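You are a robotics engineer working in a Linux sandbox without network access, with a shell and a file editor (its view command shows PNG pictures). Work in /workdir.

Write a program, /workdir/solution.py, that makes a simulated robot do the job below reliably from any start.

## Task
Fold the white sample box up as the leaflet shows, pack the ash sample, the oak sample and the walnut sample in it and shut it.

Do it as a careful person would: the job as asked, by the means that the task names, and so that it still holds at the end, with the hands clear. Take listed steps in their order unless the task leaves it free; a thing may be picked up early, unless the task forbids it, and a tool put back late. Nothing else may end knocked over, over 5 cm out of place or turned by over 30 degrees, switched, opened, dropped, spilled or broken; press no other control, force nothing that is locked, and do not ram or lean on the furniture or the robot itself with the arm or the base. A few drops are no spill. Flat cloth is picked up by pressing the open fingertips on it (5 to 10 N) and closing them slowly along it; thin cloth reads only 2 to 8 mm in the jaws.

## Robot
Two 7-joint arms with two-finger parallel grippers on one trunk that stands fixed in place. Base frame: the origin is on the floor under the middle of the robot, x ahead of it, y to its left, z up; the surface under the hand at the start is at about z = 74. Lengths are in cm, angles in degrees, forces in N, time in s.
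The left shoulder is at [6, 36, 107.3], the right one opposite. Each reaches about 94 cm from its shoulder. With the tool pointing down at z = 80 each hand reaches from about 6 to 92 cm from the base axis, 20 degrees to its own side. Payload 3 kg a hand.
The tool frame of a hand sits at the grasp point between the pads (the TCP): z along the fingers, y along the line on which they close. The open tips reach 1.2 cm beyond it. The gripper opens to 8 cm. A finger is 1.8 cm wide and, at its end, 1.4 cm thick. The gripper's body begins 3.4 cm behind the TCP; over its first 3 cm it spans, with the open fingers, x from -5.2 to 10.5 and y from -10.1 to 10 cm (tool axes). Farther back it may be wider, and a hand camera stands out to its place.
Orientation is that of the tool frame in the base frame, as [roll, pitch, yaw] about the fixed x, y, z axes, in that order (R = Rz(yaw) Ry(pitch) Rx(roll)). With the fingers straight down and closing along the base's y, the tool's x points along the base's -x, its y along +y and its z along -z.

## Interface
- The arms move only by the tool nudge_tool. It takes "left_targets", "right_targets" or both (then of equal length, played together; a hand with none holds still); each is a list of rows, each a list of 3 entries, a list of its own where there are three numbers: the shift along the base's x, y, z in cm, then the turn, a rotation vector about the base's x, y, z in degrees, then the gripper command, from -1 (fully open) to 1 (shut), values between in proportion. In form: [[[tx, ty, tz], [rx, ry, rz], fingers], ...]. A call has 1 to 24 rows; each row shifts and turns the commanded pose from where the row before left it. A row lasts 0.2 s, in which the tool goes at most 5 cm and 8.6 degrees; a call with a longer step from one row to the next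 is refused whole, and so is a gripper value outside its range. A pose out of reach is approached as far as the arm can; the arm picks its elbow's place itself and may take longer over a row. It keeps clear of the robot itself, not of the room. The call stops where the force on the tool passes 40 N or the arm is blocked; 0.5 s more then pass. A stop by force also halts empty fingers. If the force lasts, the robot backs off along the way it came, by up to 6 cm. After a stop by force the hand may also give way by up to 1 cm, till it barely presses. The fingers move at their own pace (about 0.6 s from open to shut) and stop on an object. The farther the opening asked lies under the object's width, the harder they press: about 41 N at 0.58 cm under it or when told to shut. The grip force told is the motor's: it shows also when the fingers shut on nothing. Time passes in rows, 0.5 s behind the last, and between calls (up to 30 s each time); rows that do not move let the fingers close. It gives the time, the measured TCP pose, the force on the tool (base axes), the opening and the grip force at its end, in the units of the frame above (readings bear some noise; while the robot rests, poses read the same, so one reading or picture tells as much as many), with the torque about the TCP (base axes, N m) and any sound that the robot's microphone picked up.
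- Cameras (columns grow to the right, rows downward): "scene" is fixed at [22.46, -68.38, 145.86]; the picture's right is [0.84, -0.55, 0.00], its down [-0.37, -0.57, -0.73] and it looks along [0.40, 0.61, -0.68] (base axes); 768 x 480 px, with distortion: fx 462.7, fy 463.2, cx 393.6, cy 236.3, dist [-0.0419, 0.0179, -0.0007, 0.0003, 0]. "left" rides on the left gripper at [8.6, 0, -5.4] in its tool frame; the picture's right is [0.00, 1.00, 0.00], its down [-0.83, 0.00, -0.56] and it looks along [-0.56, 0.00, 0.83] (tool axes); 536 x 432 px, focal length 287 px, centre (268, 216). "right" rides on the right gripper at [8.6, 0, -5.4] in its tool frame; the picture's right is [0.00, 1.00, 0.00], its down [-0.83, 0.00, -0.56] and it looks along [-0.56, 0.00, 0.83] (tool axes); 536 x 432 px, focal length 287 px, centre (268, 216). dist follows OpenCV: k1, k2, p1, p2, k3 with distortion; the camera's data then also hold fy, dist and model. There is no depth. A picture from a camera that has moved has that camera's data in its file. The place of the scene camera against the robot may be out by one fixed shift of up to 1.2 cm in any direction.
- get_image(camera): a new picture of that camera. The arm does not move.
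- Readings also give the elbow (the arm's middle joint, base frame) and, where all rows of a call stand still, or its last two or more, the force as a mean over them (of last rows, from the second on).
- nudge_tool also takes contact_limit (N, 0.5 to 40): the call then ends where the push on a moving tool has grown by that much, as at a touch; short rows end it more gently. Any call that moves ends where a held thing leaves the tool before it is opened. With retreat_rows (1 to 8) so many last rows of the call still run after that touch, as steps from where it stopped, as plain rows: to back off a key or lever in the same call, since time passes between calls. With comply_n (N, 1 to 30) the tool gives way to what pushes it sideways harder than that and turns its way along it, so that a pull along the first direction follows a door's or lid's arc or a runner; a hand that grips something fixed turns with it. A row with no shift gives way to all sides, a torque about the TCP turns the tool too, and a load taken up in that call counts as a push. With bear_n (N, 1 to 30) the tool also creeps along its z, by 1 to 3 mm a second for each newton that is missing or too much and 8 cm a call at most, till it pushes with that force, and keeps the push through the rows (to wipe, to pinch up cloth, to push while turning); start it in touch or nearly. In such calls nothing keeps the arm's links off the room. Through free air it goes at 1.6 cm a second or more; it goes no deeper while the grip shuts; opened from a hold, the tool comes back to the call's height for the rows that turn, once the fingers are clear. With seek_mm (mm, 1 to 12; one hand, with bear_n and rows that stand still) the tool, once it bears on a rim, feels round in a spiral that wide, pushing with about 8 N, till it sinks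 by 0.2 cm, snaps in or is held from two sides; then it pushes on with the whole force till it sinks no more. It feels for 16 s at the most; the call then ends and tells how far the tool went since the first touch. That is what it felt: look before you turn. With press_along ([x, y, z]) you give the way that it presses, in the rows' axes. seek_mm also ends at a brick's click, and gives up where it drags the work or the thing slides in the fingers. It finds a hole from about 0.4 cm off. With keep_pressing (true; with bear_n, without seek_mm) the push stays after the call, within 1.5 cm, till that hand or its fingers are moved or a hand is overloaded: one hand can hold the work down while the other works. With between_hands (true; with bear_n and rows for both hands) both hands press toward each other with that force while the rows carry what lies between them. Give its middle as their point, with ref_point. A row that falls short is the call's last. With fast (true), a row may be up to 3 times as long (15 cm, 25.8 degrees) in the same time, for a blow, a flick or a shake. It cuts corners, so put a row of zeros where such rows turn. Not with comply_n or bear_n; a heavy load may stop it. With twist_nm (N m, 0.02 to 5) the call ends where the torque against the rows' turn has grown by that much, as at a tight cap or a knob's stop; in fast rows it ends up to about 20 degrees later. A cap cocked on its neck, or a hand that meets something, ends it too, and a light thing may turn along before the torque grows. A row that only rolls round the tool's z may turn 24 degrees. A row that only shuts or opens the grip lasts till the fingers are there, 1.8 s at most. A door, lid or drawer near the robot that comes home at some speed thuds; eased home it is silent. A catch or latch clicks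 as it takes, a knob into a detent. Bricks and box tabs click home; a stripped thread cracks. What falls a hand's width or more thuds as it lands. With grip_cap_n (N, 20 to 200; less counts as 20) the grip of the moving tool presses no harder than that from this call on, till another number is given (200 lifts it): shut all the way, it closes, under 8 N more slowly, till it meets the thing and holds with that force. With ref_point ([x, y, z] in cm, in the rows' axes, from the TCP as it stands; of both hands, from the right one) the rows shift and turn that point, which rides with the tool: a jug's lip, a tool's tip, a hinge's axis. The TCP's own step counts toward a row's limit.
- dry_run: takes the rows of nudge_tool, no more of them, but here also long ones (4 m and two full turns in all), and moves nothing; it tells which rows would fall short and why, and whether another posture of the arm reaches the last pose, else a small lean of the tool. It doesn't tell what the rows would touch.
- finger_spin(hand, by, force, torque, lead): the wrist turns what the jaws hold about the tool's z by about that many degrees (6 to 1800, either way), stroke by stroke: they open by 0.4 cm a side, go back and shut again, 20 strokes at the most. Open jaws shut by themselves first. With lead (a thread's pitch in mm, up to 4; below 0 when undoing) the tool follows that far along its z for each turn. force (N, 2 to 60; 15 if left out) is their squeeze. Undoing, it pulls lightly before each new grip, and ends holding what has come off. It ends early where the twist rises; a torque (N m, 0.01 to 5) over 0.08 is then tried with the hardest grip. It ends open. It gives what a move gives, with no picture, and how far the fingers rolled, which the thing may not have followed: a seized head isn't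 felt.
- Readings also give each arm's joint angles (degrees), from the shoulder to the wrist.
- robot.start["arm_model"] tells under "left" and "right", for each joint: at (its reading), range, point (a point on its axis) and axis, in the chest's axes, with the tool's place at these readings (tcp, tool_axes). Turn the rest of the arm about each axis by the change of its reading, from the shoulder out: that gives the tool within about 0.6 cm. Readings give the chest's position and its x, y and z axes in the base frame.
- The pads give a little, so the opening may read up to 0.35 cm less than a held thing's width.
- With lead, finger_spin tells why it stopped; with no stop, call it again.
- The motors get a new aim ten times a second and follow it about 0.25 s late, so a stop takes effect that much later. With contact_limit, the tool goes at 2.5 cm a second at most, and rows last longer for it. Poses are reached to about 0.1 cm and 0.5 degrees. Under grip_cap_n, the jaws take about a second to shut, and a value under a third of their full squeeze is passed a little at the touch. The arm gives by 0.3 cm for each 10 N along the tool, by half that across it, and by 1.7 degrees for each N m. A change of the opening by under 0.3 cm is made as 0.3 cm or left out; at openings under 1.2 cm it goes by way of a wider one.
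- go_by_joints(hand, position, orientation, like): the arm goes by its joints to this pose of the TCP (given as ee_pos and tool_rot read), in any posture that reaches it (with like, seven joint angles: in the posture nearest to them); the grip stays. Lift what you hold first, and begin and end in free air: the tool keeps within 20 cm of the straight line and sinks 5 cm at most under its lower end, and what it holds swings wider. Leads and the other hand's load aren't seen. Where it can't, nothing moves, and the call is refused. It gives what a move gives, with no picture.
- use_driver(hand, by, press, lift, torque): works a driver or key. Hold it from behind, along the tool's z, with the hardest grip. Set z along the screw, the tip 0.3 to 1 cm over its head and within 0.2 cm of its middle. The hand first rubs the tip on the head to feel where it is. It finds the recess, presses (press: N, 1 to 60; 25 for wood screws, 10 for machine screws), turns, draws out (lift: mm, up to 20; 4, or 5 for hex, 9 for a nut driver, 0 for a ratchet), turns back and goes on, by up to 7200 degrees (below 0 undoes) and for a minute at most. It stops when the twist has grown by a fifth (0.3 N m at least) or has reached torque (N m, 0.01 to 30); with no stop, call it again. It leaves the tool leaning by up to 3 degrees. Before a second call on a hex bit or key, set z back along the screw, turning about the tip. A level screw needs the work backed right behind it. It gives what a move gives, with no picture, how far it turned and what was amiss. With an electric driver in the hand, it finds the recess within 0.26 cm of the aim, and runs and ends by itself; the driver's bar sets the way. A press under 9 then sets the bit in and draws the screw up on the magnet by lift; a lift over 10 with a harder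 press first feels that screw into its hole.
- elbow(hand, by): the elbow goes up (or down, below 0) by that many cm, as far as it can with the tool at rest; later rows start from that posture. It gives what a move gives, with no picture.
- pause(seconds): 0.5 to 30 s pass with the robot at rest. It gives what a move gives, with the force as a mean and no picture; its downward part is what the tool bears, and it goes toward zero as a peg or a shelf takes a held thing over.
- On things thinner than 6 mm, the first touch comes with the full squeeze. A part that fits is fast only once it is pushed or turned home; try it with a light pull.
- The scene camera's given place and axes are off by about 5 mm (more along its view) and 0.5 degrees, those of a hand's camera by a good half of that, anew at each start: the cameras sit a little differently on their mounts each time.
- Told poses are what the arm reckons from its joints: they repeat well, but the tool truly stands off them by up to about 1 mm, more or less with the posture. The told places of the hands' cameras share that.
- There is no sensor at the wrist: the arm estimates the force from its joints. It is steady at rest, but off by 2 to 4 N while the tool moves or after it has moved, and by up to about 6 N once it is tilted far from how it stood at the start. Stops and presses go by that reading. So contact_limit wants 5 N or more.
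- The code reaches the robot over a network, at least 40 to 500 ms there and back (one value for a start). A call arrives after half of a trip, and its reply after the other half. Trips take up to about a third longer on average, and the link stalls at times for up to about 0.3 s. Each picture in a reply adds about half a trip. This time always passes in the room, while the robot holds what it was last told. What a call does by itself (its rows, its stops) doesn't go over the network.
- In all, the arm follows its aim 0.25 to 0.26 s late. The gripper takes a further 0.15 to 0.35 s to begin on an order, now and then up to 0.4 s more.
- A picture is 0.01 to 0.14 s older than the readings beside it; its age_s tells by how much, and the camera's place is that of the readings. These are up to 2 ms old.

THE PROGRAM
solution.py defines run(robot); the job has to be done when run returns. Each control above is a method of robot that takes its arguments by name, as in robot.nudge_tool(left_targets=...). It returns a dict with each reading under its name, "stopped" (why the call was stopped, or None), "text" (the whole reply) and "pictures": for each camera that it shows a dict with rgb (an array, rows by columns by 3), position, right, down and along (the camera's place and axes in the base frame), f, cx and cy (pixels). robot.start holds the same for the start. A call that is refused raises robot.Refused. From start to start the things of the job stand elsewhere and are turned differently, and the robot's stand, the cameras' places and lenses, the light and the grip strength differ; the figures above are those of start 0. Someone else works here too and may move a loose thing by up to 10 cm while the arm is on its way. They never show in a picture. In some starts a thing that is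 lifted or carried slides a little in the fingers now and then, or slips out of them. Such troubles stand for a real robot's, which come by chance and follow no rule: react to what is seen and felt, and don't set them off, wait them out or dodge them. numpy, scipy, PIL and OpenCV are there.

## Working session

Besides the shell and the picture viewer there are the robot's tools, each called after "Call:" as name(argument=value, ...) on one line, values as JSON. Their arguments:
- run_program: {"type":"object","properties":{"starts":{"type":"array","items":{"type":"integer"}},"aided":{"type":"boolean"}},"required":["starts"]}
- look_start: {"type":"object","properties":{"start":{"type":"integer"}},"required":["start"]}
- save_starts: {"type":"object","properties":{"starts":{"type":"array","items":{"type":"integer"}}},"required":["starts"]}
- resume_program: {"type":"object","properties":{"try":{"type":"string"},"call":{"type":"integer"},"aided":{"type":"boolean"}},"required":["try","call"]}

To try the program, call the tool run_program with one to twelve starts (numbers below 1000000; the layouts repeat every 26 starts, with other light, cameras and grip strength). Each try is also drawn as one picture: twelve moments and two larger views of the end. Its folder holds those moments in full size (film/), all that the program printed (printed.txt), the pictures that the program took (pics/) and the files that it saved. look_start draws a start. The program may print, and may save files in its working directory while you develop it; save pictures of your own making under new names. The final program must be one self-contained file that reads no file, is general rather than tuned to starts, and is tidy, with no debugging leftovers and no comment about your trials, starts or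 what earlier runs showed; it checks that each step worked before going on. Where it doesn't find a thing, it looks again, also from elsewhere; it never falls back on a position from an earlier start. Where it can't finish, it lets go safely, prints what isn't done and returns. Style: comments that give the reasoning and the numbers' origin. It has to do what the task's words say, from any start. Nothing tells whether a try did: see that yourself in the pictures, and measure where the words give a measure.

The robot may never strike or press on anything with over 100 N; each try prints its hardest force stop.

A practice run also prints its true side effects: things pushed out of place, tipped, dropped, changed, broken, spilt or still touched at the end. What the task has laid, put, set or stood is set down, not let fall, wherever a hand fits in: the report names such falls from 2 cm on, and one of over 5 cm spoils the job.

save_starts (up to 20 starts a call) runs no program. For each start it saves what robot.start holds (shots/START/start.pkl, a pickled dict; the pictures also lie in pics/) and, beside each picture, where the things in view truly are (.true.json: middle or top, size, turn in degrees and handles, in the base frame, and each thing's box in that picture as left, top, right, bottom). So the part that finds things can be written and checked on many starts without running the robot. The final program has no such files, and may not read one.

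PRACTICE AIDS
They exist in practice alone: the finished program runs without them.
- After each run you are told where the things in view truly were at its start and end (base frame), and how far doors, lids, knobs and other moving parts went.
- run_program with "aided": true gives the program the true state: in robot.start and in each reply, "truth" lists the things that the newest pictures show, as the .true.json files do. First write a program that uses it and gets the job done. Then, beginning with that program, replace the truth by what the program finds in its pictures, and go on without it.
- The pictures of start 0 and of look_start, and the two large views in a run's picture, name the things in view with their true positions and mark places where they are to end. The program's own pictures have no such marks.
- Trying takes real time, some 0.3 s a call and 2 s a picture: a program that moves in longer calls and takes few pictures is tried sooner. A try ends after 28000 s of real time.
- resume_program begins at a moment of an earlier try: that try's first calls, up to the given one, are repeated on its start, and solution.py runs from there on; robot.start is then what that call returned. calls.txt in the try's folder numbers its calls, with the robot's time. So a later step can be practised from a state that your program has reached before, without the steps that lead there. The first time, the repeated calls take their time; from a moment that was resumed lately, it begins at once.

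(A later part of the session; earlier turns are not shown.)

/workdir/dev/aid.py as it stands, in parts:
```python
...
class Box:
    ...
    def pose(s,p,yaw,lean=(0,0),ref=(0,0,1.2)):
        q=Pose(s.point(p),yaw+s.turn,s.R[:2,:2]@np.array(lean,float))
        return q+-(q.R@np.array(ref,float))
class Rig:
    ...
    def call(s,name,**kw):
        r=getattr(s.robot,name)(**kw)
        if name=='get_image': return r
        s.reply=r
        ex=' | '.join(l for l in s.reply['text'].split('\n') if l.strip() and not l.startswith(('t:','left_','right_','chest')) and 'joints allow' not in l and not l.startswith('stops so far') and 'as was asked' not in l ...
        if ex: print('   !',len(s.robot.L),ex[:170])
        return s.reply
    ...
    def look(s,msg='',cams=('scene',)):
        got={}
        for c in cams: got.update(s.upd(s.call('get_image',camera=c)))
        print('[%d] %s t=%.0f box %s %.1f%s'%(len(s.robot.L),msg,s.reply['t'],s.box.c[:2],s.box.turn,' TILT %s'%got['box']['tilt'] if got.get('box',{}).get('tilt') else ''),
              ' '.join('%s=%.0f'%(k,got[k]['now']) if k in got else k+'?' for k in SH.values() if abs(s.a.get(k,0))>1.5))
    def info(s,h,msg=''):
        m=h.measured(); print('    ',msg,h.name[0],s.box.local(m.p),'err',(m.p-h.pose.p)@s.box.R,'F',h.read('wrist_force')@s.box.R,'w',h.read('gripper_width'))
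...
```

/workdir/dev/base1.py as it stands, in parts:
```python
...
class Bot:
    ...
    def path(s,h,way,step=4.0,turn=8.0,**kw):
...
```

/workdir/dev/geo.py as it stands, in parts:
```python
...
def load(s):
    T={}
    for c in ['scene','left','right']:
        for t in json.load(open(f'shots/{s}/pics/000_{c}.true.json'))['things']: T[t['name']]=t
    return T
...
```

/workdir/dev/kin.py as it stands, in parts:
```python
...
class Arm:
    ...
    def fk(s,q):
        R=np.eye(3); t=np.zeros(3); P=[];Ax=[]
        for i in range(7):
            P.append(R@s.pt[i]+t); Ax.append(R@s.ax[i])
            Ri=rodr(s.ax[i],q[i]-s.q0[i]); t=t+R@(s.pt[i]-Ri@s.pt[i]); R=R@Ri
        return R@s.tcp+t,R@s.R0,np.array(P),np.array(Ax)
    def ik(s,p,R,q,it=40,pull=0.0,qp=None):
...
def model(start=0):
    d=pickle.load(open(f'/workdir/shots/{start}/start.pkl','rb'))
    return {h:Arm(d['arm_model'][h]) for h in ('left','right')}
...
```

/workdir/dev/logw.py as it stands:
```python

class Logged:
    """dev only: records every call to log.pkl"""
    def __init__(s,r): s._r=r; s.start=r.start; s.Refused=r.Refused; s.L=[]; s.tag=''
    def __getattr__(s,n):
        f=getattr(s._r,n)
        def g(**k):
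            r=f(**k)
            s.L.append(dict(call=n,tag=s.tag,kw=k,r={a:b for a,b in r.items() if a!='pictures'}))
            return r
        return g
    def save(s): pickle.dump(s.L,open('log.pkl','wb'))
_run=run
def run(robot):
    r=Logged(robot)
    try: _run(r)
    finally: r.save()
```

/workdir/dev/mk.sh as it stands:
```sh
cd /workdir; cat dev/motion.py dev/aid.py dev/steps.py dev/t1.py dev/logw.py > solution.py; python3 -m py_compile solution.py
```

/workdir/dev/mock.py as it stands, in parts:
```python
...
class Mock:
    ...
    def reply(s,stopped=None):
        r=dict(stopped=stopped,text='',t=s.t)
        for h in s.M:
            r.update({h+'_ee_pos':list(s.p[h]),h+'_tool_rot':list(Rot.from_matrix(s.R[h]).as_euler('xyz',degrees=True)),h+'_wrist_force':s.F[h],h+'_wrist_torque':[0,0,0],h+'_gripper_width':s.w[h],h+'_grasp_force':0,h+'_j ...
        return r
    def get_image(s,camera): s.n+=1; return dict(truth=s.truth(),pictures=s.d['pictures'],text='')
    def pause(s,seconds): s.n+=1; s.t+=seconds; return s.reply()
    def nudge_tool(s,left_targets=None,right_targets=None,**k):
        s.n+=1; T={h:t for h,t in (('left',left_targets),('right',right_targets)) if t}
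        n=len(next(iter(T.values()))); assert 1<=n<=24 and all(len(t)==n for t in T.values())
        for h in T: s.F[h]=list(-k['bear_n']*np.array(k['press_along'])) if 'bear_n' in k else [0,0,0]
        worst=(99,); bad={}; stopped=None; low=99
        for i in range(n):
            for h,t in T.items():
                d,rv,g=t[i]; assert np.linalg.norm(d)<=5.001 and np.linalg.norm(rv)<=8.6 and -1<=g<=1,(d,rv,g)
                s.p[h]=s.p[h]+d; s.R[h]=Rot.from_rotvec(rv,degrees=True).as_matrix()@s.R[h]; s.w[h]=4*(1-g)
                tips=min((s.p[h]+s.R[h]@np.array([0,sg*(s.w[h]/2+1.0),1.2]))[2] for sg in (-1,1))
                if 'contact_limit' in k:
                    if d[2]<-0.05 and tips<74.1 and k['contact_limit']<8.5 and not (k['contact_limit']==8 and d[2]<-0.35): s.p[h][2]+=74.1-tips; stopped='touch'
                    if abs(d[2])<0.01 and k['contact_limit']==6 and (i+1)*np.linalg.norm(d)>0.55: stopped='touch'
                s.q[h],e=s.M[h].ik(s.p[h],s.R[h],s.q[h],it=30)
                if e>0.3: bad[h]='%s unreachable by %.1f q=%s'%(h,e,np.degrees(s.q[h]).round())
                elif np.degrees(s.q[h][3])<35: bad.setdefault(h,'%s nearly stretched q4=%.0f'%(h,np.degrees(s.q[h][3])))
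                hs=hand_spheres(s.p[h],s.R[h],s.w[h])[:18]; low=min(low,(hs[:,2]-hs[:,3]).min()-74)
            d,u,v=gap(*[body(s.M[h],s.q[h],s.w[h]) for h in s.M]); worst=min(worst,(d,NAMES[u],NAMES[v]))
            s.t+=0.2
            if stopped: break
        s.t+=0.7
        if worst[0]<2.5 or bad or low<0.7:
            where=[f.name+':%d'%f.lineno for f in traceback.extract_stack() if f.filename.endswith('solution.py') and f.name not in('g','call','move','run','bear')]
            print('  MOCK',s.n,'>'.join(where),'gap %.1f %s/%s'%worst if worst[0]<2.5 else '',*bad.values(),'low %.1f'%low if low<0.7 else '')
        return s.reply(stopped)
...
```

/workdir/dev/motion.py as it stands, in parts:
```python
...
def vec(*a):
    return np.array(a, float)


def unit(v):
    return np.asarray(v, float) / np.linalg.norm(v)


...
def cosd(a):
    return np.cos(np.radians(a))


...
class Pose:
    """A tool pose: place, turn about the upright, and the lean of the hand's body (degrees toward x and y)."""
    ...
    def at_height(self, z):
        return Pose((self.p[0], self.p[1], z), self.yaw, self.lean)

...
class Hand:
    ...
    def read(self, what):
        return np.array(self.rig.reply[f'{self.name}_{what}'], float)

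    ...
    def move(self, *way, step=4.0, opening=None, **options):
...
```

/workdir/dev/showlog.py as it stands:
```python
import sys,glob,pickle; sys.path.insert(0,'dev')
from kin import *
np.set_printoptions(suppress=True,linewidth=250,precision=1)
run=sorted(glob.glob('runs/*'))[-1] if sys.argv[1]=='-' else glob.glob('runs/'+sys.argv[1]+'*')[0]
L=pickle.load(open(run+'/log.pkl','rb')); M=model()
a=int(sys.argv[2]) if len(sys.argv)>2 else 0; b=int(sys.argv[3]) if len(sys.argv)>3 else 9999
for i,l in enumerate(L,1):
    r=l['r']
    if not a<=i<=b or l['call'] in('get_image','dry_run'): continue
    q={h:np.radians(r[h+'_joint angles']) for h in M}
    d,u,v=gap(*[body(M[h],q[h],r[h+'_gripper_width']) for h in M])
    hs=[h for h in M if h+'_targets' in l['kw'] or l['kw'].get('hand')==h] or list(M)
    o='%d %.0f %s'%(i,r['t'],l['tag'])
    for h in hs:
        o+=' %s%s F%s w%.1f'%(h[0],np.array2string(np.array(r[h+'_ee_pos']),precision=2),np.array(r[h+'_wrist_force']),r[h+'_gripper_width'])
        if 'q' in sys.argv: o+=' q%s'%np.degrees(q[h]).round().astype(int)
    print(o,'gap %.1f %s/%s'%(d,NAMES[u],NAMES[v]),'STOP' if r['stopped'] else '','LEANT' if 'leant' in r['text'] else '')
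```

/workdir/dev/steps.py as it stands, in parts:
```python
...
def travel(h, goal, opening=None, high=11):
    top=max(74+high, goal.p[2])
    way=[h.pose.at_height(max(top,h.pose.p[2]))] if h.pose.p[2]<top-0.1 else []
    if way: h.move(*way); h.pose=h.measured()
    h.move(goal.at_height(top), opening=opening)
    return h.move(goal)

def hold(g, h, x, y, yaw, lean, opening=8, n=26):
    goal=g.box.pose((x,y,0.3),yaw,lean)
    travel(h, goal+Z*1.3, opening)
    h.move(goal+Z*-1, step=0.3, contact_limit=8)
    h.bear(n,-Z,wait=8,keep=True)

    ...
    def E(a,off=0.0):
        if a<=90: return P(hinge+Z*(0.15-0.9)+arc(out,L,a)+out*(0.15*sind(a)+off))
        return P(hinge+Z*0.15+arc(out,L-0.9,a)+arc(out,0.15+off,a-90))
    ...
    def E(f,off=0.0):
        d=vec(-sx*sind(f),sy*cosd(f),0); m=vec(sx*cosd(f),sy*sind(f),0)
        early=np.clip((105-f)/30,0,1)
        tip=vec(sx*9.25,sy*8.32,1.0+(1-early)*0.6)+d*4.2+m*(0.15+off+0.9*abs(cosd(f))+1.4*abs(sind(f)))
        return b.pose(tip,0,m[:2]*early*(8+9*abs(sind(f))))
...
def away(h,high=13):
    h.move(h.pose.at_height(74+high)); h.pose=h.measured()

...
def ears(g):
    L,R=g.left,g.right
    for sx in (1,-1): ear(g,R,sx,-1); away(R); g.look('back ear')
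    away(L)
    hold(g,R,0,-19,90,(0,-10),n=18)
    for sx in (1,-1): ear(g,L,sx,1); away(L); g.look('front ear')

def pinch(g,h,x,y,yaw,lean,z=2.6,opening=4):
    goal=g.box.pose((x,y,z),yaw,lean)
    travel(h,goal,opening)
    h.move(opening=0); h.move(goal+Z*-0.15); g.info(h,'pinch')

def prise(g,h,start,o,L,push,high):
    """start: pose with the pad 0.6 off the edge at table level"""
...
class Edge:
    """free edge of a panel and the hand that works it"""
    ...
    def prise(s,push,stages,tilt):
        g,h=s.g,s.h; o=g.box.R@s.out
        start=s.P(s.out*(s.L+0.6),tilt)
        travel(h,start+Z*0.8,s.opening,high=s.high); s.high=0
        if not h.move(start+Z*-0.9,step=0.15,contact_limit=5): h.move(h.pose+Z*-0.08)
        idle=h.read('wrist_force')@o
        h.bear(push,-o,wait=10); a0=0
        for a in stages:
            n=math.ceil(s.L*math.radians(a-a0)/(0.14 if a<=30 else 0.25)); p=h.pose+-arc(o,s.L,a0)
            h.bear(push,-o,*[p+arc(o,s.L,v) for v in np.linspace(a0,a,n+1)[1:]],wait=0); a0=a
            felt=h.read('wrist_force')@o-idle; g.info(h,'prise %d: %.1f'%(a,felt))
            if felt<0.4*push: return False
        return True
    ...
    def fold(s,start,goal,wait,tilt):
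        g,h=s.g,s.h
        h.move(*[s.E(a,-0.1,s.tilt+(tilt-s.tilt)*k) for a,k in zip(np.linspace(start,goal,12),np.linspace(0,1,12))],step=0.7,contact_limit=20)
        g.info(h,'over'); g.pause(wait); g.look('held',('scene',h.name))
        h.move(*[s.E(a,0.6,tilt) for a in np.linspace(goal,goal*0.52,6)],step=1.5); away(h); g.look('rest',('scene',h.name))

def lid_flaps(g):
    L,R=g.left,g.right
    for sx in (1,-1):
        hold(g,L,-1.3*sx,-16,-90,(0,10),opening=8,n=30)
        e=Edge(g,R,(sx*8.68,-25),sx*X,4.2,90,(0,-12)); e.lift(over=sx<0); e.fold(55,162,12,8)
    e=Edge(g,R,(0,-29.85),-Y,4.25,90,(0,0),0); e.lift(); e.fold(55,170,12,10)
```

Call:
resume_program(try="031_start10", call=205, aided=true)

```text
start 10: the program crashed; ended at 406 s after 52 calls; force stops 0; side effects: sample box lid is still touched; sample box right dust is still touched; picture: runs/033_start10/film.png
truly, at the start (base frame, cm): white sample box middle [52.4, -2.3, 74.1], turned 164.0 degrees; ash sample middle [82.0, 19.7, 74.8], turned 18.0 degrees; white sample box inside top [52.3, -2.4, 74.3], turned 164.0 degrees; oak sample middle [59.0, 27.0, 74.8], turned -86.0 degrees; walnut sample middle [70.5, 22.2, 74.8], turned -104.0 degrees; white sample box back wall middle [49.3, -12.9, 74.1], turned to -0.0 degrees (shut 90.0, open 0.0); white sample box right back ear middle [38.2, -9.7, 74.1], turned to 0.0 degrees (shut 90.0, open 0.0); white sample box right side middle [41.2, 1.0, 74.1], turned to -0.0 degrees (shut 90.0, open 0.0); white sample box left back ear middle [60.4, -16.1, 74.1], turned to 0.0 degrees (shut 90.0, open 0.0); white sample box left side middle [63.5, -5.5, 74.1], turned to 0.0 degrees (shut 90.0, open 0.0); white sample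 box lid middle [46.3, -23.1, 74.1], turned to -0.0 degrees (shut 90.0, open 0.0); white sample box front wall middle [55.5, 8.4, 74.1], turned to -0.0 degrees (shut 90.0, open 0.0); white sample box right lid wing middle [36.1, -20.5, 74.1], turned to 0.0 degrees (shut 90.0, open 0.0); white sample box right front ear middle [44.4, 11.8, 74.1], turned to -0.0 degrees (shut 90.0, open 0.0); white sample box wall top middle [56.3, 11.1, 74.1], turned to -0.0 degrees (shut 90.0, open 0.0); white sample box left lid wing middle [56.4, -26.4, 74.1], turned to 0.0 degrees (shut 90.0, open 0.0)
truly, at the end (base frame, cm): white sample box middle [49.7, -5.4, 74.2], turned 178.0 degrees; ash sample middle [82.0, 19.7, 74.8], turned 18.0 degrees; white sample box inside top [49.7, -5.6, 74.3], turned 178.0 degrees; oak sample middle [59.0, 27.0, 74.8], turned -86.0 degrees; walnut sample middle [70.5, 22.2, 74.8], turned -104.0 degrees; white sample box right lid wing middle [38.7, -27.0, 75.5], turned to 44.7 degrees (shut 90.0, open 0.0); white sample box back wall middle [49.2, -16.5, 74.1], turned to -0.2 degrees (shut 90.0, open 0.0); white sample box lid middle [48.8, -27.1, 74.1], turned to 0.2 degrees (shut 90.0, open 0.0); white sample box left back ear middle [55.8, -14.1, 76.7], turned to 86.6 degrees (shut 90.0, open 0.0); white sample box left lid wing middle [57.1, -27.8, 76.0], turned to 99.5 degrees (shut 90.0, open 0.0); white sample box right back ear middle [42.9, -13.7, 76.7], turned to 85.0 degrees (shut 90.0, open 0.0); white sample box lid flap middle [48.3, -37.2, 74.2], turned to 0.1 degrees (shut 90.0, open 0.0); white sample box left side middle [58.9, -5.8, 76.6], turned to 88.7 degrees (shut 90.0, open 0.0); white sample box right side middle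 [40.5, -5.0, 76.6], turned to 88.7 degrees (shut 90.0, open 0.0); white sample box inner wall middle [50.0, 2.6, 76.8], turned to 99.7 degrees (shut 90.0, open 0.0); white sample box wall top middle [50.0, 3.0, 79.1], turned to 79.3 degrees (shut 90.0, open 0.0)
truly, parts that move: white sample box back wall turns from 90 (shut) to 0 (open) degrees: -0 at the start, -0.2 to -0 on the way, -0.2 at the end; white sample box right back ear turns from 90 (shut) to 0 (open) degrees: 0 at the start, 0 to 85.1 on the way, 85 at the end; white sample box right side turns from 90 (shut) to 0 (open) degrees: -0 at the start, -0 to 88.8 on the way, 88.7 at the end; white sample box left back ear turns from 90 (shut) to 0 (open) degrees: 0 at the start, 0 to 86.6 on the way, 86.6 at the end; white sample box left side turns from 90 (shut) to 0 (open) degrees: 0 at the start, 0 to 88.8 on the way, 88.7 at the end; white sample box lid turns from 90 (shut) to 0 (open) degrees: -0 at the start, -0 to 0.2 on the way, 0.2 at the end; white sample box front wall turns from 90 (shut) to 0 (open) degrees: -0 at the start, -0 to 89.5 on the way, 89.5 at the end; white sample box right lid wing turns from 90 (shut) to 0 (open) degrees: 0 at the start, 0 to 44.7 on the way, 44.7 at the end
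[1] start t=314 box [49.35 -4.85] -1.6 LS=89 RS=89 RFE=90 LBE=87 RBE=85 FW=90 WT=79 IW=100
     prise 15: 14.7 r [  8.29 -25.61   2.83] err [0. 0. 0.] F [15.04 -8.49  0.8 ] w 8.01
     prise 29: -2.5 r [  6.23 -25.22   3.63] err [0. 0. 0.] F [-2.08 -0.76  2.4 ] w 7.95
[15] nick t=337 box [49.54 -5.15] -2.9 LS=89 RS=89 RFE? LBE=87 RBE=85 FW=90 WT=79 IW=100 LW=6
     prise 15: 15.1 r [  8.3  -25.52   2.91] err [0. 0. 0.] F [13.28 -3.34  3.5 ] w 8.01
     prise 29: 13.0 r [  7.51 -25.51   3.99] err [0. 0. 0.] F [11.11 -3.95  7.2 ] w 8.01
[25] nick t=350 box [49.59 -5.22] -3.2 LS=89 RS=89 RFE? LBE=87 RBE=85 FW? WT=79 IW=100 LW=20
     prise 25: 9.4 r [  7.47 -25.1    3.51] err [0. 0. 0.] F [5.48 0.5  3.3 ] w 8.01
     prise 48: 6.7 r [  6.01 -25.14   4.73] err [0. 0. 0.] F [ 2.71 -0.05 -1.2 ] w 8.01
     over r [  1.69 -25.34   3.09] err [-0.07 -0.03  0.16] F [1.7 1.8 6.1] w 7.98
[36] held t=378 box [49.61 -5.25] -3.4 LS=89 RS=89 RFE? LBE=87 RBE=85 FW? WT=79 IW=100 LW=166
[40] rest t=381 box [49.59 -5.22] -3.2 LS=89 RS=89 RFE? LBE=87 RBE=85 FW? WT=79 IW=100 LW=100
     prise 25: 5.9 r [ -8.19 -25.42   2.56] err [0. 0. 0.] F [-7.09 -2.1  -1.8 ] w 8.01
     prise 48: 3.8 r [ -7.35 -25.37   3.97] err [0. 0. 0.] F [-5.   -3.78 -0.1 ] w 8.01
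Traceback (most recent call last):
  File "solution.py", line 379, in run
    try: _run(r)
         ~~~~^^^
  File "solution.py", line 363, in run
    lid_flaps(g)
    ~~~~~~~~~^^^
  File "solution.py", line 359, in lid_flaps
    e=Edge(g,R,(sx*8.68,-25),sx*X,4.2,90,(0,-12)); e.lift(over=sx<0); e.fold(55,162,12,8)
                                                   ~~~~~~^^^^^^^^^^^
  File "solution.py", line 347, in lift
    if not s.prise(10,(25,48),tilt): raise RuntimeError
                                     ^^^^^^^^^^^^^^^^^^
RuntimeError
```

```bash
cd /workdir
python3 - <<'E'
s=open('dev/steps.py').read()
s=s.replace("        if not s.prise(10,(25,48),tilt): raise RuntimeError\n","        s.prise(10,(25,48),tilt)\n")
s=s.replace("if felt<0.4*push: return False","if felt<0.4*push and push>12: return False")
s=s.replace("(0.14 if a<=30 else 0.25))","(0.14 if a<=30 else 0.25)/(s.L/4.5)**0.6)")
s=s.replace("def lid_flaps(g):","def lid_flaps(g,wings=(1,-1)):").replace("    for sx in (1,-1):\n        hold(g,L,-1.3","    for sx in wings:\n        hold(g,L,-1.3").replace("e.fold(55,162,12,8)","e.fold(55,152,12,8)")
s+='''
def back_up(g):
    L,R=g.left,g.right; b=g.box
    away(L); pinch(g,L,-9.15,3,-90,(0,10),z=2.6)
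    e=Edge(g,R,(2,-8.66),-Y,21.35,90,(0,0),0); e.high=11; e.tilt=0
    e.prise(7,(12,25,45),0); g.look('lid',('scene','right'))
    R.move(*[e.E(a,-0.1,0) for a in np.linspace(50,93,10)],step=1.2,contact_limit=15); g.info(R,'up'); g.look('up',('scene','right'))
    g.pause(12)
    R.move(*[e.E(a,0.8,0) for a in np.linspace(90,45,8)],step=2); g.look('rest',('scene','right'))
'''
open('dev/steps.py','w').write(s)
E
cat > dev/t1.py <<'E'
def run(robot):
    g=Rig(robot,(-90,90)); g.look('start'); L,R=g.left,g.right; b=g.box
    lid_flaps(g,(-1,)); back_up(g)
E
sh dev/mk.sh; sed -n 242,247p runs/033_start10/calls.txt; python3 dev/mock.py 49.3,-4.9,-2 033 38
```

```text
242 380.1 s nudge_tool
243 381.2 s nudge_tool
244 381.3 s get_image
245 381.4 s get_image
246 383.4 s nudge_tool
247 384.9 s nudge_tool
  MOCK 14 lid_flaps:359>fold:351 gap 1.3 link6/link6 
  MOCK 18 lid_flaps:359>fold:353 gap 1.4 link6/link6 
  MOCK 22 lid_flaps:360>lift:344>prise:328>travel:164  right unreachable by 19.3 q=[ -61.   54.   73.  120.  121.  -33. -209.] 
  MOCK 23 lid_flaps:360>lift:344>prise:328>travel:165 gap 2.2 link6/wrist5 right unreachable by 8.0 q=[ -46.   52.   53.  122.  114.  -33. -209.] 
  MOCK 24 lid_flaps:360>lift:344>prise:329 gap 2.1 link6/wrist5 right unreachable by 7.2 q=[ -45.   53.   52.  121.  114.  -33. -209.] 
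  MOCK 25 lid_flaps:360>lift:344>prise:329 gap 2.1 link6/wrist5 right unreachable by 7.2 q=[ -45.   53.   51.  121.  114.  -33. -209.] 
  MOCK 26 lid_flaps:360>lift:344>prise:331 gap 2.1 link6/wrist5 right unreachable by 7.2 q=[ -45.   53.   51.  121.  114.  -33. -209.] 
  MOCK 27 lid_flaps:360>lift:344>prise:334 gap 2.1 link6/wrist5 right unreachable by 8.2 q=[ -46.   52.   53.  122.  115.  -33. -209.] 
  MOCK 28 lid_flaps:360>lift:344>prise:334 gap 2.1 link6/wrist5 right unreachable by 8.9 q=[ -47.   52.   55.  122.  116.  -33. -209.] 
  MOCK 29 lid_flaps:360>lift:344>back:339  right unreachable by 9.4 q=[ -48.   52.   56.  122.  115.  -33. -209.] 
  MOCK 32 lid_flaps:360>lift:347>prise:328>travel:164 gap 2.2 link6/wrist5 right unreachable by 8.0 q=[ -46.   52.   53.  122.  114.  -33. -209.] 
  MOCK 33 lid_flaps:360>lift:347>prise:328>travel:165 gap 2.2 link6/wrist5 right unreachable by 8.0 q=[ -46.   52.   53.  122.  114.  -33. -209.] 
  MOCK 34 lid_flaps:360>lift:347>prise:329 gap 2.1 link6/wrist5 right unreachable by 7.2 q=[ -45.   53.   52.  121.  114.  -33. -209.] 
  MOCK 35 lid_flaps:360>lift:347>prise:329 gap 2.1 link6/wrist5 right unreachable by 7.2 q=[ -45.   53.   51.  121.  114.  -33. -209.] 
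  MOCK 36 lid_flaps:360>lift:347>prise:331 gap 2.1 link6/wrist5 right unreachable by 7.2 q=[ -45.   53.   51.  121.  114.  -33. -209.] 
  MOCK 37 lid_flaps:360>lift:347>prise:334 gap 2.1 link6/wrist5 right unreachable by 8.7 q=[ -47.   52.   55.  122.  115.  -33. -209.] 
  MOCK 38 lid_flaps:360>lift:347>prise:334 gap 1.5 link6/wrist5 right unreachable by 9.3 q=[ -47.   51.   56.  122.  117.  -33. -209.] 
  MOCK 39 lid_flaps:360>fold:351 gap -1.3 link6/wrist5 right unreachable by 5.5 q=[ -46.   57.   59.  122.  116.  -33. -209.] 
  MOCK 43 lid_flaps:360>fold:353 gap -0.9 link6/wrist5 right unreachable by 12.5 q=[ -57.   62.   67.  121.  116.  -33. -209.] 
  MOCK 44 lid_flaps:360>fold:353>away:223  right unreachable by 22.3 q=[ -66.   63.   83.  119.  123.  -33. -209.] 
  MOCK 47 back_up:364>away:223 gap 1.6 block/hand 
  MOCK 52 back_up:366>prise:328>travel:164  right unreachable by 18.0 q=[ -51.   52.   69.  116.  123.  -33. -209.] 
  MOCK 53 back_up:366>prise:328>travel:165  right unreachable by 8.0 q=[ -38.   53.   51.  116.  118.  -33. -209.] 
  MOCK 54 back_up:366>prise:329  right unreachable by 7.4 q=[ -37.   53.   50.  116.  117.  -33. -209.] 
  MOCK 55 back_up:366>prise:329  right unreachable by 7.3 q=[ -37.   53.   49.  116.  117.  -33. -209.] 
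  MOCK 56 back_up:366>prise:331  right unreachable by 7.3 q=[ -37.   53.   49.  116.  117.  -33. -209.] 
  MOCK 57 back_up:366>prise:334  right unreachable by 11.4 q=[ -43.   52.   57.  117.  121.  -33. -209.] 
  MOCK 58 back_up:366>prise:334  right unreachable by 15.4 q=[ -46.   50.   65.  116.  125.  -33. -209.] 
  MOCK 59 back_up:366>prise:334  right unreachable by 20.0 q=[ -45.   46.   72.  112.  132.  -33. -209.] 
  MOCK 62 back_up:367  right unreachable by 23.0 q=[ -14.   39.   58.   94.  146.  -33. -209.] 
  MOCK 66 back_up:369  right unreachable by 19.2 q=[ -45.   47.   71.  113.  131.  -33. -209.] 
mock done 68 calls 130 s
```

```bash
cd /workdir; python3 dev/showlog.py - 5 52 q | awk 'NR%3==0' | cut -c1-140; python3 - <<'E'
import pickle
d=pickle.load(open('/workdir/shots/10/start.pkl','rb')); print(d['arm_model']['right']['range'],d['arm_model']['left']['range'])
E
```

```text
7 327  r[ 58.23 -30.31  76.19] F[-0.8 -0.8  3.3] w8.0 q[-30  37  30 128 -15  23 -79] gap 4.2 hand/block  
10 332  r[ 57.21 -30.59  75.78] F[16.6 -6.   1.9] w8.0 q[-30  36  30 131 -15  20 -78] gap 3.9 hand/block  
13 337  r[ 58.17 -30.45  77.56] F[-0.5  1.   1.3] w8.0 q[-32  35  32 129 -14  24 -79] gap 4.1 hand/block  
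18 341  r[ 57.74 -30.91  75.68] F[-0.3 -1.3  1.5] w8.0 q[-30  37  30 129 -15  22 -78] gap 4.4 hand/block STOP 
21 347  r[ 56.56 -31.05  76.91] F[13.1 -4.   3.5] w8.0 q[-32  34  31 133 -14  20 -78] gap 4.1 hand/block  
26 351  r[ 57.17 -30.8   75.78] F[-1.9  0.8  3. ] w8.0 q[-31  36  31 130 -15  22 -78] gap 4.1 hand/block  
29 354  r[ 57.15 -30.77  75.73] F[-4.  -0.7  6.2] w7.9 q[-31  36  30 130 -15  22 -78] gap 4.1 hand/block  
32 362  r[ 54.2  -30.65  78.73] F[ 2.7 -0.2 -1.2] w8.0 q[-36  29  36 137 -12  23 -79] gap 3.7 hand/block  
37 380  r[ 53.95 -30.87  79.24] F[-1.  -1.1  2.2] w8.0 q[-37  29  37 135 -10  30 -80] gap 4.0 hand/block  
42 385  l[ 50.   -20.98  84.94] F[-1.4  0.7 -0.6] w8.0 q[  7  62  57  89 -55  52 -15] gap 3.6 block/block  
45 390  l[ 50.07 -21.06  75.58] F[-5.5 11.8 30.2] w8.0 q[ 12  71  51  84 -59  46 -15] gap 5.2 link7/block  
48 397  r[ 38.55 -29.92  75.  ] F[-1.8  0.3  3.4] w8.0 q[  18   21    0  151  125   10 -194] gap 4.9 hand/block STOP 
51 404  r[ 40.01 -30.14  76.56] F[-7.2 -1.7 -1.8] w8.0 q[  15   18    3  151  115    7 -183] gap 4.0 hand/block  
[[-164.0, 164.0], [-99.0, 99.0], [-164.0, 164.0], [6.0, 174.0], [-164.0, 164.0], [-33.0, 179.0], [-209.0, 119.0]] [[-164.0, 164.0], [-99.0, 99.0], [-164.0, 164.0], [6.0, 174.0], [-164.0, 164.0], [-33.0, 179.0], [-209.0, 119.0]]
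```

```bash
cd /workdir; cat > dev/swiv.py <<'E'
import sys,glob,pickle; sys.path.insert(0,'dev')
from kin import *
np.set_printoptions(suppress=True,linewidth=250,precision=0)
M=model()
def swivel(arm,q):
    p,R,P,Ax=arm.fk(q); S,E,W=P[1],P[3],P[4]
    u=(W-S)/np.linalg.norm(W-S); up=np.array([0,0,1.])-u*u[2]; up/=np.linalg.norm(up); e=E-S
    return math.degrees(math.atan2(e@np.cross(up,u),e@up))*(1 if S[1]<0 else -1)*-1
if __name__=='__main__':
  for n in sys.argv[2:]:
    L=pickle.load(open(glob.glob(f'runs/{n}*/log.pkl')[0],'rb')); h=sys.argv[1]; last=None
    for i,l in enumerate(L,1):
        r=l['r']
        if h+'_ee_pos' not in r: continue
        p=np.array(r[h+'_ee_pos']); q=np.array(r[h+'_joint angles'])
        if last is None or np.abs(q-last).max()>22:
            last=q; R=Rot.from_euler('xyz',r[h+'_tool_rot'],degrees=True).as_matrix()
            print(n,i,p,'lean',-np.degrees(R[:2,2]),'q',q,'sw %.0f'%swivel(M[h],np.radians(q)),np.array(r[h+'_elbow']))
E
python3 dev/swiv.py right 018 020 033; python3 dev/swiv.py left 018 020 028 033
```

```text
018 2 [48. -7. 99.] lean [-0. -0.] q [ 29.  -1.   5. 132.   0.  49.  35.] sw -0 [ 12. -32. 139.]
018 11 [ 29. -25.  80.] lean [-0.  0.] q [ -62.   -9.  108.  174.   68.    9. -103.] sw -9 [  9. -26. 138.]
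018 12 [ 29. -25.  76.] lean [-0.  0.] q [ -81.  -25.  132.  166.   98.   18. -126.] sw -20 [  9. -17. 134.]
018 17 [ 34. -28.  83.] lean [ 0. -0.] q [ -49.  -21.   84.  170.   61.   24. -114.] sw -21 [  5. -23. 137.]
018 28 [ 58. -16.  87.] lean [  0. -19.] q [-108.  -31.  124.  126.   65.   50. -120.] sw -26 [ 19. -19. 132.]
018 47 [38. -9. 85.] lean [ -2. -20.] q [ -76.  -11.  122.  152.   78.   22. -116.] sw -9 [ 10. -24. 138.]
018 48 [38. -9. 76.] lean [ -2. -20.] q [ -86.  -32.  133.  145.  105.   33. -135.] sw -24 [ 10. -14. 131.]
018 58 [39. -9. 87.] lean [ -3. -19.] q [ -67.   -6.  111.  154.   66.   18. -107.] sw -5 [ 11. -27. 138.]
018 64 [60. -2. 85.] lean [  0. -15.] q [-102.  -47.  127.  108.   67.   53. -102.] sw -36 [ 18. -12. 125.]
018 72 [39. -2. 85.] lean [ -0. -15.] q [-70. -24. 120. 142.  70.  31. -99.] sw -21 [  7. -18. 134.]
018 80 [ 62. -17.  85.] lean [0. 0.] q [-106.  -48.  120.  114.   54.   52. -105.] sw -40 [ 20. -13. 125.]
018 87 [ 36. -15.  85.] lean [-0. -0.] q [-45. -29.  92. 159.  58.  35. -94.] sw -29 [  1. -19. 135.]
018 88 [ 36. -15.  78.] lean [ 0. -0.] q [ -73.  -33.  124.  153.   76.   28. -107.] sw -28 [  6. -14. 131.]
018 92 [ 43. -14.  87.] lean [-0. -0.] q [-61. -31.  98. 148.  53.  40. -95.] sw -31 [  5. -17. 134.]
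018 95 [ 48. -19.  85.] lean [ -0. -10.] q [ -88.  -27.  112.  143.   62.   39. -115.] sw -25 [ 13. -19. 134.]
020 2 [ 34. -28.  87.] lean [ 0. -0.] q [ -35.  -35.   68.  171.   58.   39. -111.] sw -32 [ -2. -21. 135.]
020 3 [ 57. -16.  87.] lean [  0. -20.] q [-108.  -31.  124.  126.   66.   50. -120.] sw -26 [ 19. -19. 132.]
020 22 [38. -9. 85.] lean [-12. -15.] q [ -73.  -14.  125.  152.   89.   10. -122.] sw -11 [  9. -22. 137.]
020 23 [38. -9. 77.] lean [-12. -15.] q [ -79.  -34.  133.  145.  116.   22. -140.] sw -25 [  8. -13. 130.]
020 30 [39. -9. 87.] lean [-12. -15.] q [ -66.   -8.  117.  155.   73.    6. -108.] sw -7 [  9. -26. 138.]
020 36 [60. -2. 85.] lean [  0. -15.] q [-103.  -46.  128.  108.   66.   51. -101.] sw -34 [ 18. -12. 126.]
020 44 [39. -2. 85.] lean [ -0. -15.] q [-72. -23. 122. 142.  68.  30. -97.] sw -19 [  8. -18. 135.]
020 52 [ 62. -17.  85.] lean [8. 0.] q [-104.  -56.  114.  108.   58.   68.  -16.] sw -49 [ 20. -11. 122.]
020 61 [ 38. -17.  85.] lean [-8. -0.] q [-47. -39.  96. 158.  74.  34. -16.] sw -39 [ -2. -16. 131.]
020 62 [ 38. -17.  76.] lean [-8. -0.] q [-68. -46. 122. 151.  96.  31. -31.] sw -40 [  3.  -9. 126.]
020 68 [ 45. -14.  87.] lean [ 0. -0.] q [-64. -45.  99. 142.  63.  51. -13.] sw -44 [  3. -12. 129.]
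020 71 [ 49. -23.  85.] lean [ -0. -10.] q [ -94.  -25.  113.  143.   60.   38. -120.] sw -23 [ 15. -20. 134.]
033 2 [ 56. -39.  87.] lean [ -0. -19.] q [ -59.   21.   50.  135.    6.   35. -104.] sw 16 [ 20. -47. 135.]
033 7 [ 58. -30.  76.] lean [  2. -12.] q [-30.  37.  30. 128. -15.  23. -79.] sw 18 [ 29. -45. 128.]
033 46 [ 38. -30.  85.] lean [-10. -11.] q [ -30.   -8.   51.  167.   76.   13. -139.] sw -6 [ 10. -31. 139.]
033 47 [ 39. -30.  77.] lean [-11. -11.] q [  -2.   19.   19.  150.  128.    3. -200.] sw 6 [ 24. -34. 135.]
033 52 [ 41. -30.  78.] lean [-10. -11.] q [  13.   16.    5.  153.  106.    6. -174.] sw 2 [ 22. -32. 136.]
018 2 [70. -1. 80.] lean [ 0. -0.] q [  7.  60.  33.  74. -35.  56. -60.] sw 28 [ 36.  28. 117.]
018 8 [65.  3. 83.] lean [-0.  0.] q [-17.  62.  59.  92. -60.  62. -36.] sw 50 [ 37.  38. 118.]
018 9 [50. 30. 90.] lean [-0.  0.] q [-84.  40.  88. 144. -56.  50. -44.] sw 40 [ 16.  55. 131.]
018 19 [50. 20. 80.] lean [-0. -0.] q [-49.  45.  62. 136. -68.  43. -26.] sw 39 [ 28.  50. 127.]
018 32 [49.  1. 77.] lean [ 0. 15.] q [-25.  59.  55. 122. -72.  32. -11.] sw 47 [ 36.  42. 119.]
018 60 [49. 13. 84.] lean [-0. 15.] q [-52.  50.  68. 137. -63.  34. -25.] sw 46 [ 28.  52. 126.]
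018 99 [62.  9. 85.] lean [ 1. -0.] q [-28.  53.  61. 108. -56.  57. -33.] sw 44 [ 34.  43. 123.]
018 106 [36. 10. 85.] lean [ 0. -0.] q [-49.  34.  80. 151. -59.  40. -10.] sw 33 [ 24.  45. 133.]
018 108 [43.  3. 78.] lean [ 0. -0.] q [-20.  48.  56. 130. -67.  42.  -6.] sw 39 [ 33.  39. 125.]
018 111 [43.  8. 87.] lean [ 0. -0.] q [-44.  36.  76. 140. -54.  45. -18.] sw 35 [ 26.  44. 132.]
020 2 [49. 17. 83.] lean [-0.  0.] q [-50.  43.  68. 138. -64.  45. -23.] sw 40 [ 27.  50. 128.]
020 7 [49.  1. 77.] lean [ 0. 15.] q [-25.  59.  55. 122. -72.  32. -11.] sw 47 [ 36.  42. 119.]
020 32 [49. 13. 85.] lean [-0. 15.] q [-53.  49.  71. 138. -62.  35. -26.] sw 46 [ 28.  52. 126.]
020 75 [61.  8. 85.] lean [ 8. -0.] q [-17.  46.  49. 103. -36.  57.  48.] sw 33 [ 33.  38. 125.]
020 84 [38.  8. 85.] lean [-8.  0.] q [-21.  10.  57. 154. -42.  19.  74.] sw 8 [ 18.  33. 138.]
020 85 [38.  8. 76.] lean [-8. -0.] q [ -3.  29.  33. 144. -79.  19. 103.] sw 16 [ 27.  32. 132.]
020 86 [44.  1. 77.] lean [ 0. -0.] q [ -6.  41.  43. 128. -55.  33.  80.] sw 27 [ 32.  33. 127.]
028 2 [49. 11. 85.] lean [-0.  3.] q [-31.  27.  57. 137. -40.  32.  57.] sw 22 [ 25.  40. 133.]
028 37 [50.  3. 78.] lean [0. 0.] q [ -8.  41.  42. 123. -50.  34.  68.] sw 27 [ 32.  34. 127.]
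033 2 [ 48. -21.  85.] lean [ 0. 10.] q [  6.  61.  58.  93. -56.  51. -10.] sw 48 [ 35.  26. 119.]
```

```bash
cd /workdir
python3 - <<'E'
s=open('dev/motion.py').read()
s+='''
    def swing_elbow(self, goal=40):
        for _ in range(3):
            side = 1 if self.name == 'left' else -1
            shoulder = vec(6, 36 * side, 107.3)
            line = unit(self.pose.p - 20.7 * self.pose.R[:, 2] - shoulder)
            up = unit(Z - line * line[2])
            arm = self.read('elbow') - shoulder
            high, wide = arm @ up, arm @ np.cross(up, line) * side
            now = math.degrees(math.atan2(wide, high))
            print('     elbow', self.name, round(now), self.read('joint angles').round())
            if abs(now - goal) < 10:
                return
            self.rig.call('elbow', hand=self.name, by=float(math.hypot(high, wide) * up[2] * (cosd(goal) - cosd(now))))
'''
open('dev/motion.py','w').write(s)
s=open('dev/steps.py').read()
s=s.replace("""    h.move(goal.at_height(top), opening=opening)
""","""    if high>5: h.swing_elbow()
    h.move(goal.at_height(top), opening=opening)
    if high>5: h.swing_elbow()
""")
open('dev/steps.py','w').write(s)
s=open('dev/mock.py').read()
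s=s.replace("        return r\n","            r[h+'_elbow']=list(s.M[h].fk(s.q[h])[2][3])\n        return r\n",1)
s=s.replace("    def nudge_tool(","""    def elbow(s,hand,by):
        s.n+=1; h=hand; a=s.M[h]; z=a.fk(s.q[h])[2][3][2]+by; sg=1 if h=='left' else -1
        for k in range(200):
            pe,Re,P,Ax=a.fk(s.q[h]); J=np.vstack([np.cross(Ax,pe-P).T,30*Ax.T]); n=np.linalg.svd(J)[2][-1]
            v=sum(np.cross(Ax[i],P[3]-P[i])*n[i] for i in range(3)); need=z-P[3][2]
            if need*by<=0: break
            d=np.sign(v[2]*by) if abs(v[2])>0.1*np.linalg.norm(v) or by>0 else np.sign(v[1]*sg)
            s.q[h],e=a.ik(s.p[h],s.R[h],s.q[h]+0.02*d*n)
        return s.reply()
    def nudge_tool(""")
s=s.replace("                hs=hand_sph","                elif np.degrees(s.q[h][5])<15: bad.setdefault(h,'%s wrist near singular q6=%.0f'%(h,np.degrees(s.q[h][5])))\n                hs=hand_sph")
open('dev/mock.py','w').write(s)
E
sh dev/mk.sh; python3 dev/mock.py 49.3,-4.9,-2 033 38
```

```text
  MOCK 9 lid_flaps:375>lift:363>prise:344>travel:179  right wrist near singular q6=4 
mock done 72 calls 130 s
```

```bash
cd /workdir; cat > dev/sw2.py <<'E'
import sys; sys.path.insert(0,'dev')
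from swiv import *
import importlib.util
exec(open('dev/motion.py').read())
def solve(h,pose,sw):
    a=M[h]; q=np.radians([-49,45,62,136,-68,43,65-abs(pose.yaw)])
    q,e=a.ik(pose.p,pose.R,q,it=80); sg=1 if h=='left' else -1
    def ang(q):
        S=vec(6,36*sg,107.3); line=unit(pose.p-20.7*pose.R[:,2]-S); up=unit(Z-line*line[2]); arm=a.fk(q)[2][3]-S
        return math.degrees(math.atan2(arm@np.cross(up,line)*sg,arm@up))
    for k in range(300):
        d=sw-ang(q)
        if abs(d)<1: break
        pe,Re,P,Ax=a.fk(q); J=np.vstack([np.cross(Ax,pe-P).T,30*Ax.T]); n=np.linalg.svd(J)[2][-1]
        s=np.sign((ang(q+0.001*n)-ang(q))*d); q,e=a.ik(pose.p,pose.R,q+0.03*s*n)
    return q,e,ang(q),a.fk(q)[2][3]
if __name__=='__main__':
  for P in (Pose((38.5,-30,87),90,(-10,-12)),Pose((38.5,-30,75),90,(-10,-12)),Pose((38,-9,76),90,(-12,-15)),Pose((58,-30,76),90,(2,-12)),Pose((38,-17,76),0,(-17,0)),Pose((49,-39,76),90,(0,0)),Pose((75,-9,76),90,(2,-20)),Pose((76,-17,76),0,(17,0))):
    print(P.p,P.lean)
    for sw in (30,45,60):
        q,e,a,E=solve('right',P,sw); print('   ',round(a),np.degrees(q),'%.1f'%e,E)
E
python3 dev/sw2.py; python3 - <<'E'
import pickle,numpy as np
np.set_printoptions(precision=0,suppress=True)
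print([pickle.load(open(f'/workdir/shots/{i}/start.pkl','rb'))['pictures']['scene']['position'] for i in range(26)].__repr__().replace('array','')[:1500])
E
```

```text
[ 38. -30.  87.] [-10. -12.]
    31 [-113.   30.   97.  170.  -65.   17.  -43.] 0.0 [  8. -53. 135.]
    44 [-110.   42.   91.  168.  -77.   28.  -36.] 0.0 [  7. -59. 131.]
    60 [-110.   59.   88.  167.  -86.   44.  -33.] 0.0 [  5. -64. 124.]
[ 38. -30.  75.] [-10. -12.]
    31 [ -51.   34.   36.  149. -128.    6.   16.] 0.0 [ 24. -51. 130.]
    44 [ -69.   43.   48.  154. -118.   17.   -3.] 0.0 [ 21. -58. 127.]
    59 [ -83.   55.   56.  156. -115.   30.  -13.] 0.0 [ 16. -63. 122.]
[38. -9. 76.] [-12. -15.]
    31 [ -15.   35.   38.  141. -123.   12.   46.] 0.0 [ 30. -37. 129.]
    45 [ -32.   46.   52.  144. -118.   24.   32.] 0.0 [ 32. -45. 126.]
    60 [ -44.   58.   60.  146. -118.   36.   23.] 0.0 [ 32. -51. 121.]
[ 58. -30.  76.] [  2. -12.]
    30 [-41.  42.  40. 128. -34.  26. -67.] 0.0 [ 29. -49. 127.]
    45 [-54.  52.  52. 125. -54.  34. -54.] 0.0 [ 28. -55. 123.]
    60 [-62.  64.  61. 124. -68.  45. -47.] 0.0 [ 26. -59. 118.]
[ 38. -17.  76.] [-17.   0.]
    36 [ -36.   35.   53.  152. -113.   32.  119.] 0.0 [ 28. -44. 130.]
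    44 [ -44.   42.   59.  153. -114.   39.  115.] 0.0 [ 28. -48. 128.]
    60 [ -55.   56.   66.  154. -117.   53.  108.] 0.0 [ 28. -55. 122.]
[ 49. -39.  76.] [0. 0.]
    31 [-59.  35.  44. 142. -66.  26. -48.] 0.0 [ 23. -53. 130.]
    44 [-72.  46.  56. 140. -77.  38. -42.] 0.0 [ 20. -59. 126.]
    60 [-82.  60.  65. 140. -87.  52. -40.] 0.0 [ 17. -64. 120.]
[75. -9. 76.] [  2. -20.]
    30 [ -5.  64.  31.  78. -12.  41. -72.] 0.0 [ 38. -35. 115.]
    45 [-13.  69.  43.  77. -28.  44. -64.] 0.0 [ 38. -38. 113.]
    60 [-20.  77.  54.  76. -45.  49. -57.] 0.0 [ 38. -40. 110.]
[ 76. -17.  76.] [17.  0.]
    31 [  0.  74.  29.  49. -25.  79.  22.] 0.0 [ 38. -32. 109.]
    46 [ -5.  78.  44.  48. -39.  82.  26.] 0.0 [ 39. -33. 108.]
    60 [-10.  84.  58.  46. -54.  87.  29.] 0.0 [ 39. -34. 106.]
[([ 22., -68., 146.]), ([  17., -102.,  210.]), ([  14., -132.,  189.]), ([ 60., -68., 161.]), ([ 30., -74., 137.]), ([ 17.,  84., 214.]), ([ 33., -83., 142.]), ([ 62., -87., 150.]), ([ 22.,  27., 167.]), ([ -49., -140.,  228.]), ([ 63.,  71., 135.]), ([ 12., -63., 149.]), ([ 58., -81., 139.]), ([  16., -104.,  173.]), ([ 62., -87., 153.]), ([ 61., -77., 138.]), ([ 57., -85., 137.]), ([  10., -108.,  159.]), ([ 63.,  62., 154.]), ([  56., -104.,  182.]), ([ 67., -75., 152.]), ([ 52., -86., 134.]), ([  15., -141.,  190.]), ([ 64.,  43., 157.]), ([ 20., -85., 134.]), ([  -9., -128.,  196.])]
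```

```bash
cd /workdir; sed -i 's/def swing_elbow(self, goal=40)/def swing_elbow(self, goal=55)/; s/if abs(now - goal) < 10:/if abs(now - goal) < 8:/' dev/motion.py; sh dev/mk.sh; python3 dev/mock.py 49.3,-4.9,-2 033 38
```

```text
mock done 71 calls 130 s
```

Call:
resume_program(try="033_start10", call=243, aided=true)

```text
start 10: the program crashed; ended at 474 s after 69 calls; force stops 1, the hardest at 40 N; side effects: sample box lid is still touched; picture: runs/034_start10/film.png
truly, at the start (base frame, cm): white sample box middle [52.4, -2.3, 74.1], turned 164.0 degrees; ash sample middle [82.0, 19.7, 74.8], turned 18.0 degrees; white sample box inside top [52.3, -2.4, 74.3], turned 164.0 degrees; oak sample middle [59.0, 27.0, 74.8], turned -86.0 degrees; walnut sample middle [70.5, 22.2, 74.8], turned -104.0 degrees; white sample box back wall middle [49.3, -12.9, 74.1], turned to -0.0 degrees (shut 90.0, open 0.0); white sample box right back ear middle [38.2, -9.7, 74.1], turned to 0.0 degrees (shut 90.0, open 0.0); white sample box right side middle [41.2, 1.0, 74.1], turned to -0.0 degrees (shut 90.0, open 0.0); white sample box left back ear middle [60.4, -16.1, 74.1], turned to 0.0 degrees (shut 90.0, open 0.0); white sample box left side middle [63.5, -5.5, 74.1], turned to 0.0 degrees (shut 90.0, open 0.0); white sample box lid middle [46.3, -23.1, 74.1], turned to -0.0 degrees (shut 90.0, open 0.0); white sample box front wall middle [55.5, 8.4, 74.1], turned to -0.0 degrees (shut 90.0, open 0.0); white sample box right lid wing middle [36.1, -20.5, 74.1], turned to 0.0 degrees (shut 90.0, open 0.0); white sample box right front ear middle [44.4, 11.8, 74.1], turned to -0.0 degrees (shut 90.0, open 0.0); white sample box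 wall top middle [56.3, 11.1, 74.1], turned to -0.0 degrees (shut 90.0, open 0.0); white sample box left lid wing middle [56.4, -26.4, 74.1], turned to 0.0 degrees (shut 90.0, open 0.0)
truly, at the end (base frame, cm): white sample box middle [50.0, -3.3, 74.2], turned -176.0 degrees; ash sample middle [82.0, 19.7, 74.8], turned 18.0 degrees; white sample box inside top [50.0, -3.5, 74.3], turned -176.0 degrees; oak sample middle [59.0, 27.0, 74.8], turned -86.0 degrees; walnut sample middle [70.5, 22.2, 74.8], turned -104.0 degrees; white sample box lid flap middle [52.4, -35.1, 74.1], turned to -0.0 degrees (shut 90.0, open 0.0); white sample box lid middle [51.6, -25.0, 74.1], turned to 0.0 degrees (shut 90.0, open 0.0); white sample box back wall middle [50.8, -14.4, 74.1], turned to -0.0 degrees (shut 90.0, open 0.0); white sample box right lid wing middle [42.2, -26.0, 75.9], turned to 66.5 degrees (shut 90.0, open 0.0); white sample box left lid wing middle [60.0, -24.7, 76.0], turned to 99.4 degrees (shut 90.0, open 0.0); white sample box right back ear middle [44.2, -12.3, 76.7], turned to 84.9 degrees (shut 90.0, open 0.0); white sample box left back ear middle [57.1, -11.3, 76.7], turned to 86.5 degrees (shut 90.0, open 0.0); white sample box right side middle [40.8, -4.0, 76.6], turned to 88.7 degrees (shut 90.0, open 0.0); white sample box left side middle [59.2, -2.6, 76.6], turned to 88.7 degrees (shut 90.0, open 0.0); white sample box inner wall middle [49.4, 4.7, 76.8], turned to 99.6 degrees (shut 90.0, open 0.0); white sample box wall top middle [49.4, 5.0, 79.1], turned to 79.4 degrees (shut 90.0, open 0.0)
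truly, parts that move: white sample box back wall turns from 90 (shut) to 0 (open) degrees: -0 at the start, -0.2 to -0 on the way, -0 at the end; white sample box right back ear turns from 90 (shut) to 0 (open) degrees: 0 at the start, 0 to 85.1 on the way, 84.9 at the end; white sample box right side turns from 90 (shut) to 0 (open) degrees: -0 at the start, -0 to 88.8 on the way, 88.7 at the end; white sample box left back ear turns from 90 (shut) to 0 (open) degrees: 0 at the start, 0 to 86.6 on the way, 86.5 at the end; white sample box left side turns from 90 (shut) to 0 (open) degrees: 0 at the start, 0 to 88.8 on the way, 88.7 at the end; white sample box lid turns from 90 (shut) to 0 (open) degrees: -0 at the start, -0 to 0.2 on the way, 0 at the end; white sample box front wall turns from 90 (shut) to 0 (open) degrees: -0 at the start, -0 to 89.5 on the way, 89.5 at the end; white sample box right lid wing turns from 90 (shut) to 0 (open) degrees: 0 at the start, 0 to 98.3 on the way, 66.5 at the end
 short by 0.0 cm and 0.0 degrees)
   ! 36 stopped in row 2 (right hand): the arm was blocked (arm near the other arm); the commanded pose is now the measured one
     prise 15: 0.8 r [ -0.02 -34.02   1.18] err [0. 0. 0.] F [-1.36 -0.81  1.1 ] w 0.0
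[39] nick t=447 box [50.06 -4.05] 4.1 LS=89 RS=89 LBE=86 RBE=85 FW? WT=79 IW=100 LW=99 RW=66
   ! 45 right hand out of reach, approached as far as the arm can: row 5 (row 5: the arm would meet the robot's body; short by 0.0 cm and 0.0 degrees)
   ! 46 right hand out of reach, approached as far as the arm can: row 1 (row 1: the arm would meet the robot's body; short by 0.1 cm and 0.0 degrees)
     prise 15: 2.5 r [  0.09 -34.07   1.21] err [0. 0. 0.] F [-1.98 -2.46  5.1 ] w 0.0
[49] nick t=457 box [49.98 -3.29] 4.3 LS=89 RS=89 LBE=86 RBE=85 FW? WT=79 IW=100 LW=99 RW=66
   ! 55 right hand out of reach, approached as far as the arm can: row 2 (row 2: the arm would meet the robot's body; short by 0.0 cm and 0.0 degrees)
   ! 56 right hand out of reach, approached as far as the arm can: row 1 (row 1: the arm would meet the robot's body; short by 0.1 cm and 0.0 degrees)
     prise 15: 2.3 r [ -0.01 -35.01   1.19] err [0. 0. 0.] F [-1.31 -2.71  6.5 ] w 0.0
[59] nick t=465 box [50.02 -3.35] 4.2 LS=89 RS=89 LBE=86 RBE=85 FW? WT=79 IW=100 LW=99 RW=66
   ! 65 right hand out of reach, approached as far as the arm can: row 2 (row 2: the arm would meet the robot's body; short by 0.0 cm and 0.0 degrees)
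   ! 66 right hand out of reach, approached as far as the arm can: row 1 (row 1: the arm would meet the robot's body; short by 0.1 cm and 0.0 degrees)
     prise 15: 3.6 r [  0.05 -34.75   1.21] err [0. 0. 0.] F [-0.26 -3.49  3.8 ] w 0.0
[69] nick t=473 box [50.05 -3.29] 4.4 LS=89 RS=89 LBE=86 RBE=85 FW? WT=79 IW=100 LW=99 RW=66
Traceback (most recent call last):
  File "solution.py", line 404, in run
    try: _run(r)
         ~~~~^^^
  File "solution.py", line 388, in run
    lid_flaps(g,(-1,)); back_up(g)
    ~~~~~~~~~^^^^^^^^^
  File "solution.py", line 376, in lid_flaps
    e=Edge(g,R,(0,-29.85),-Y,4.25,90,(0,0),0); e.lift(); e.fold(55,170,12,10)
                                               ~~~~~~^^
  File "solution.py", line 362, in lift
    else: raise RuntimeError
          ^^^^^^^^^^^^^^^^^^
RuntimeError
```

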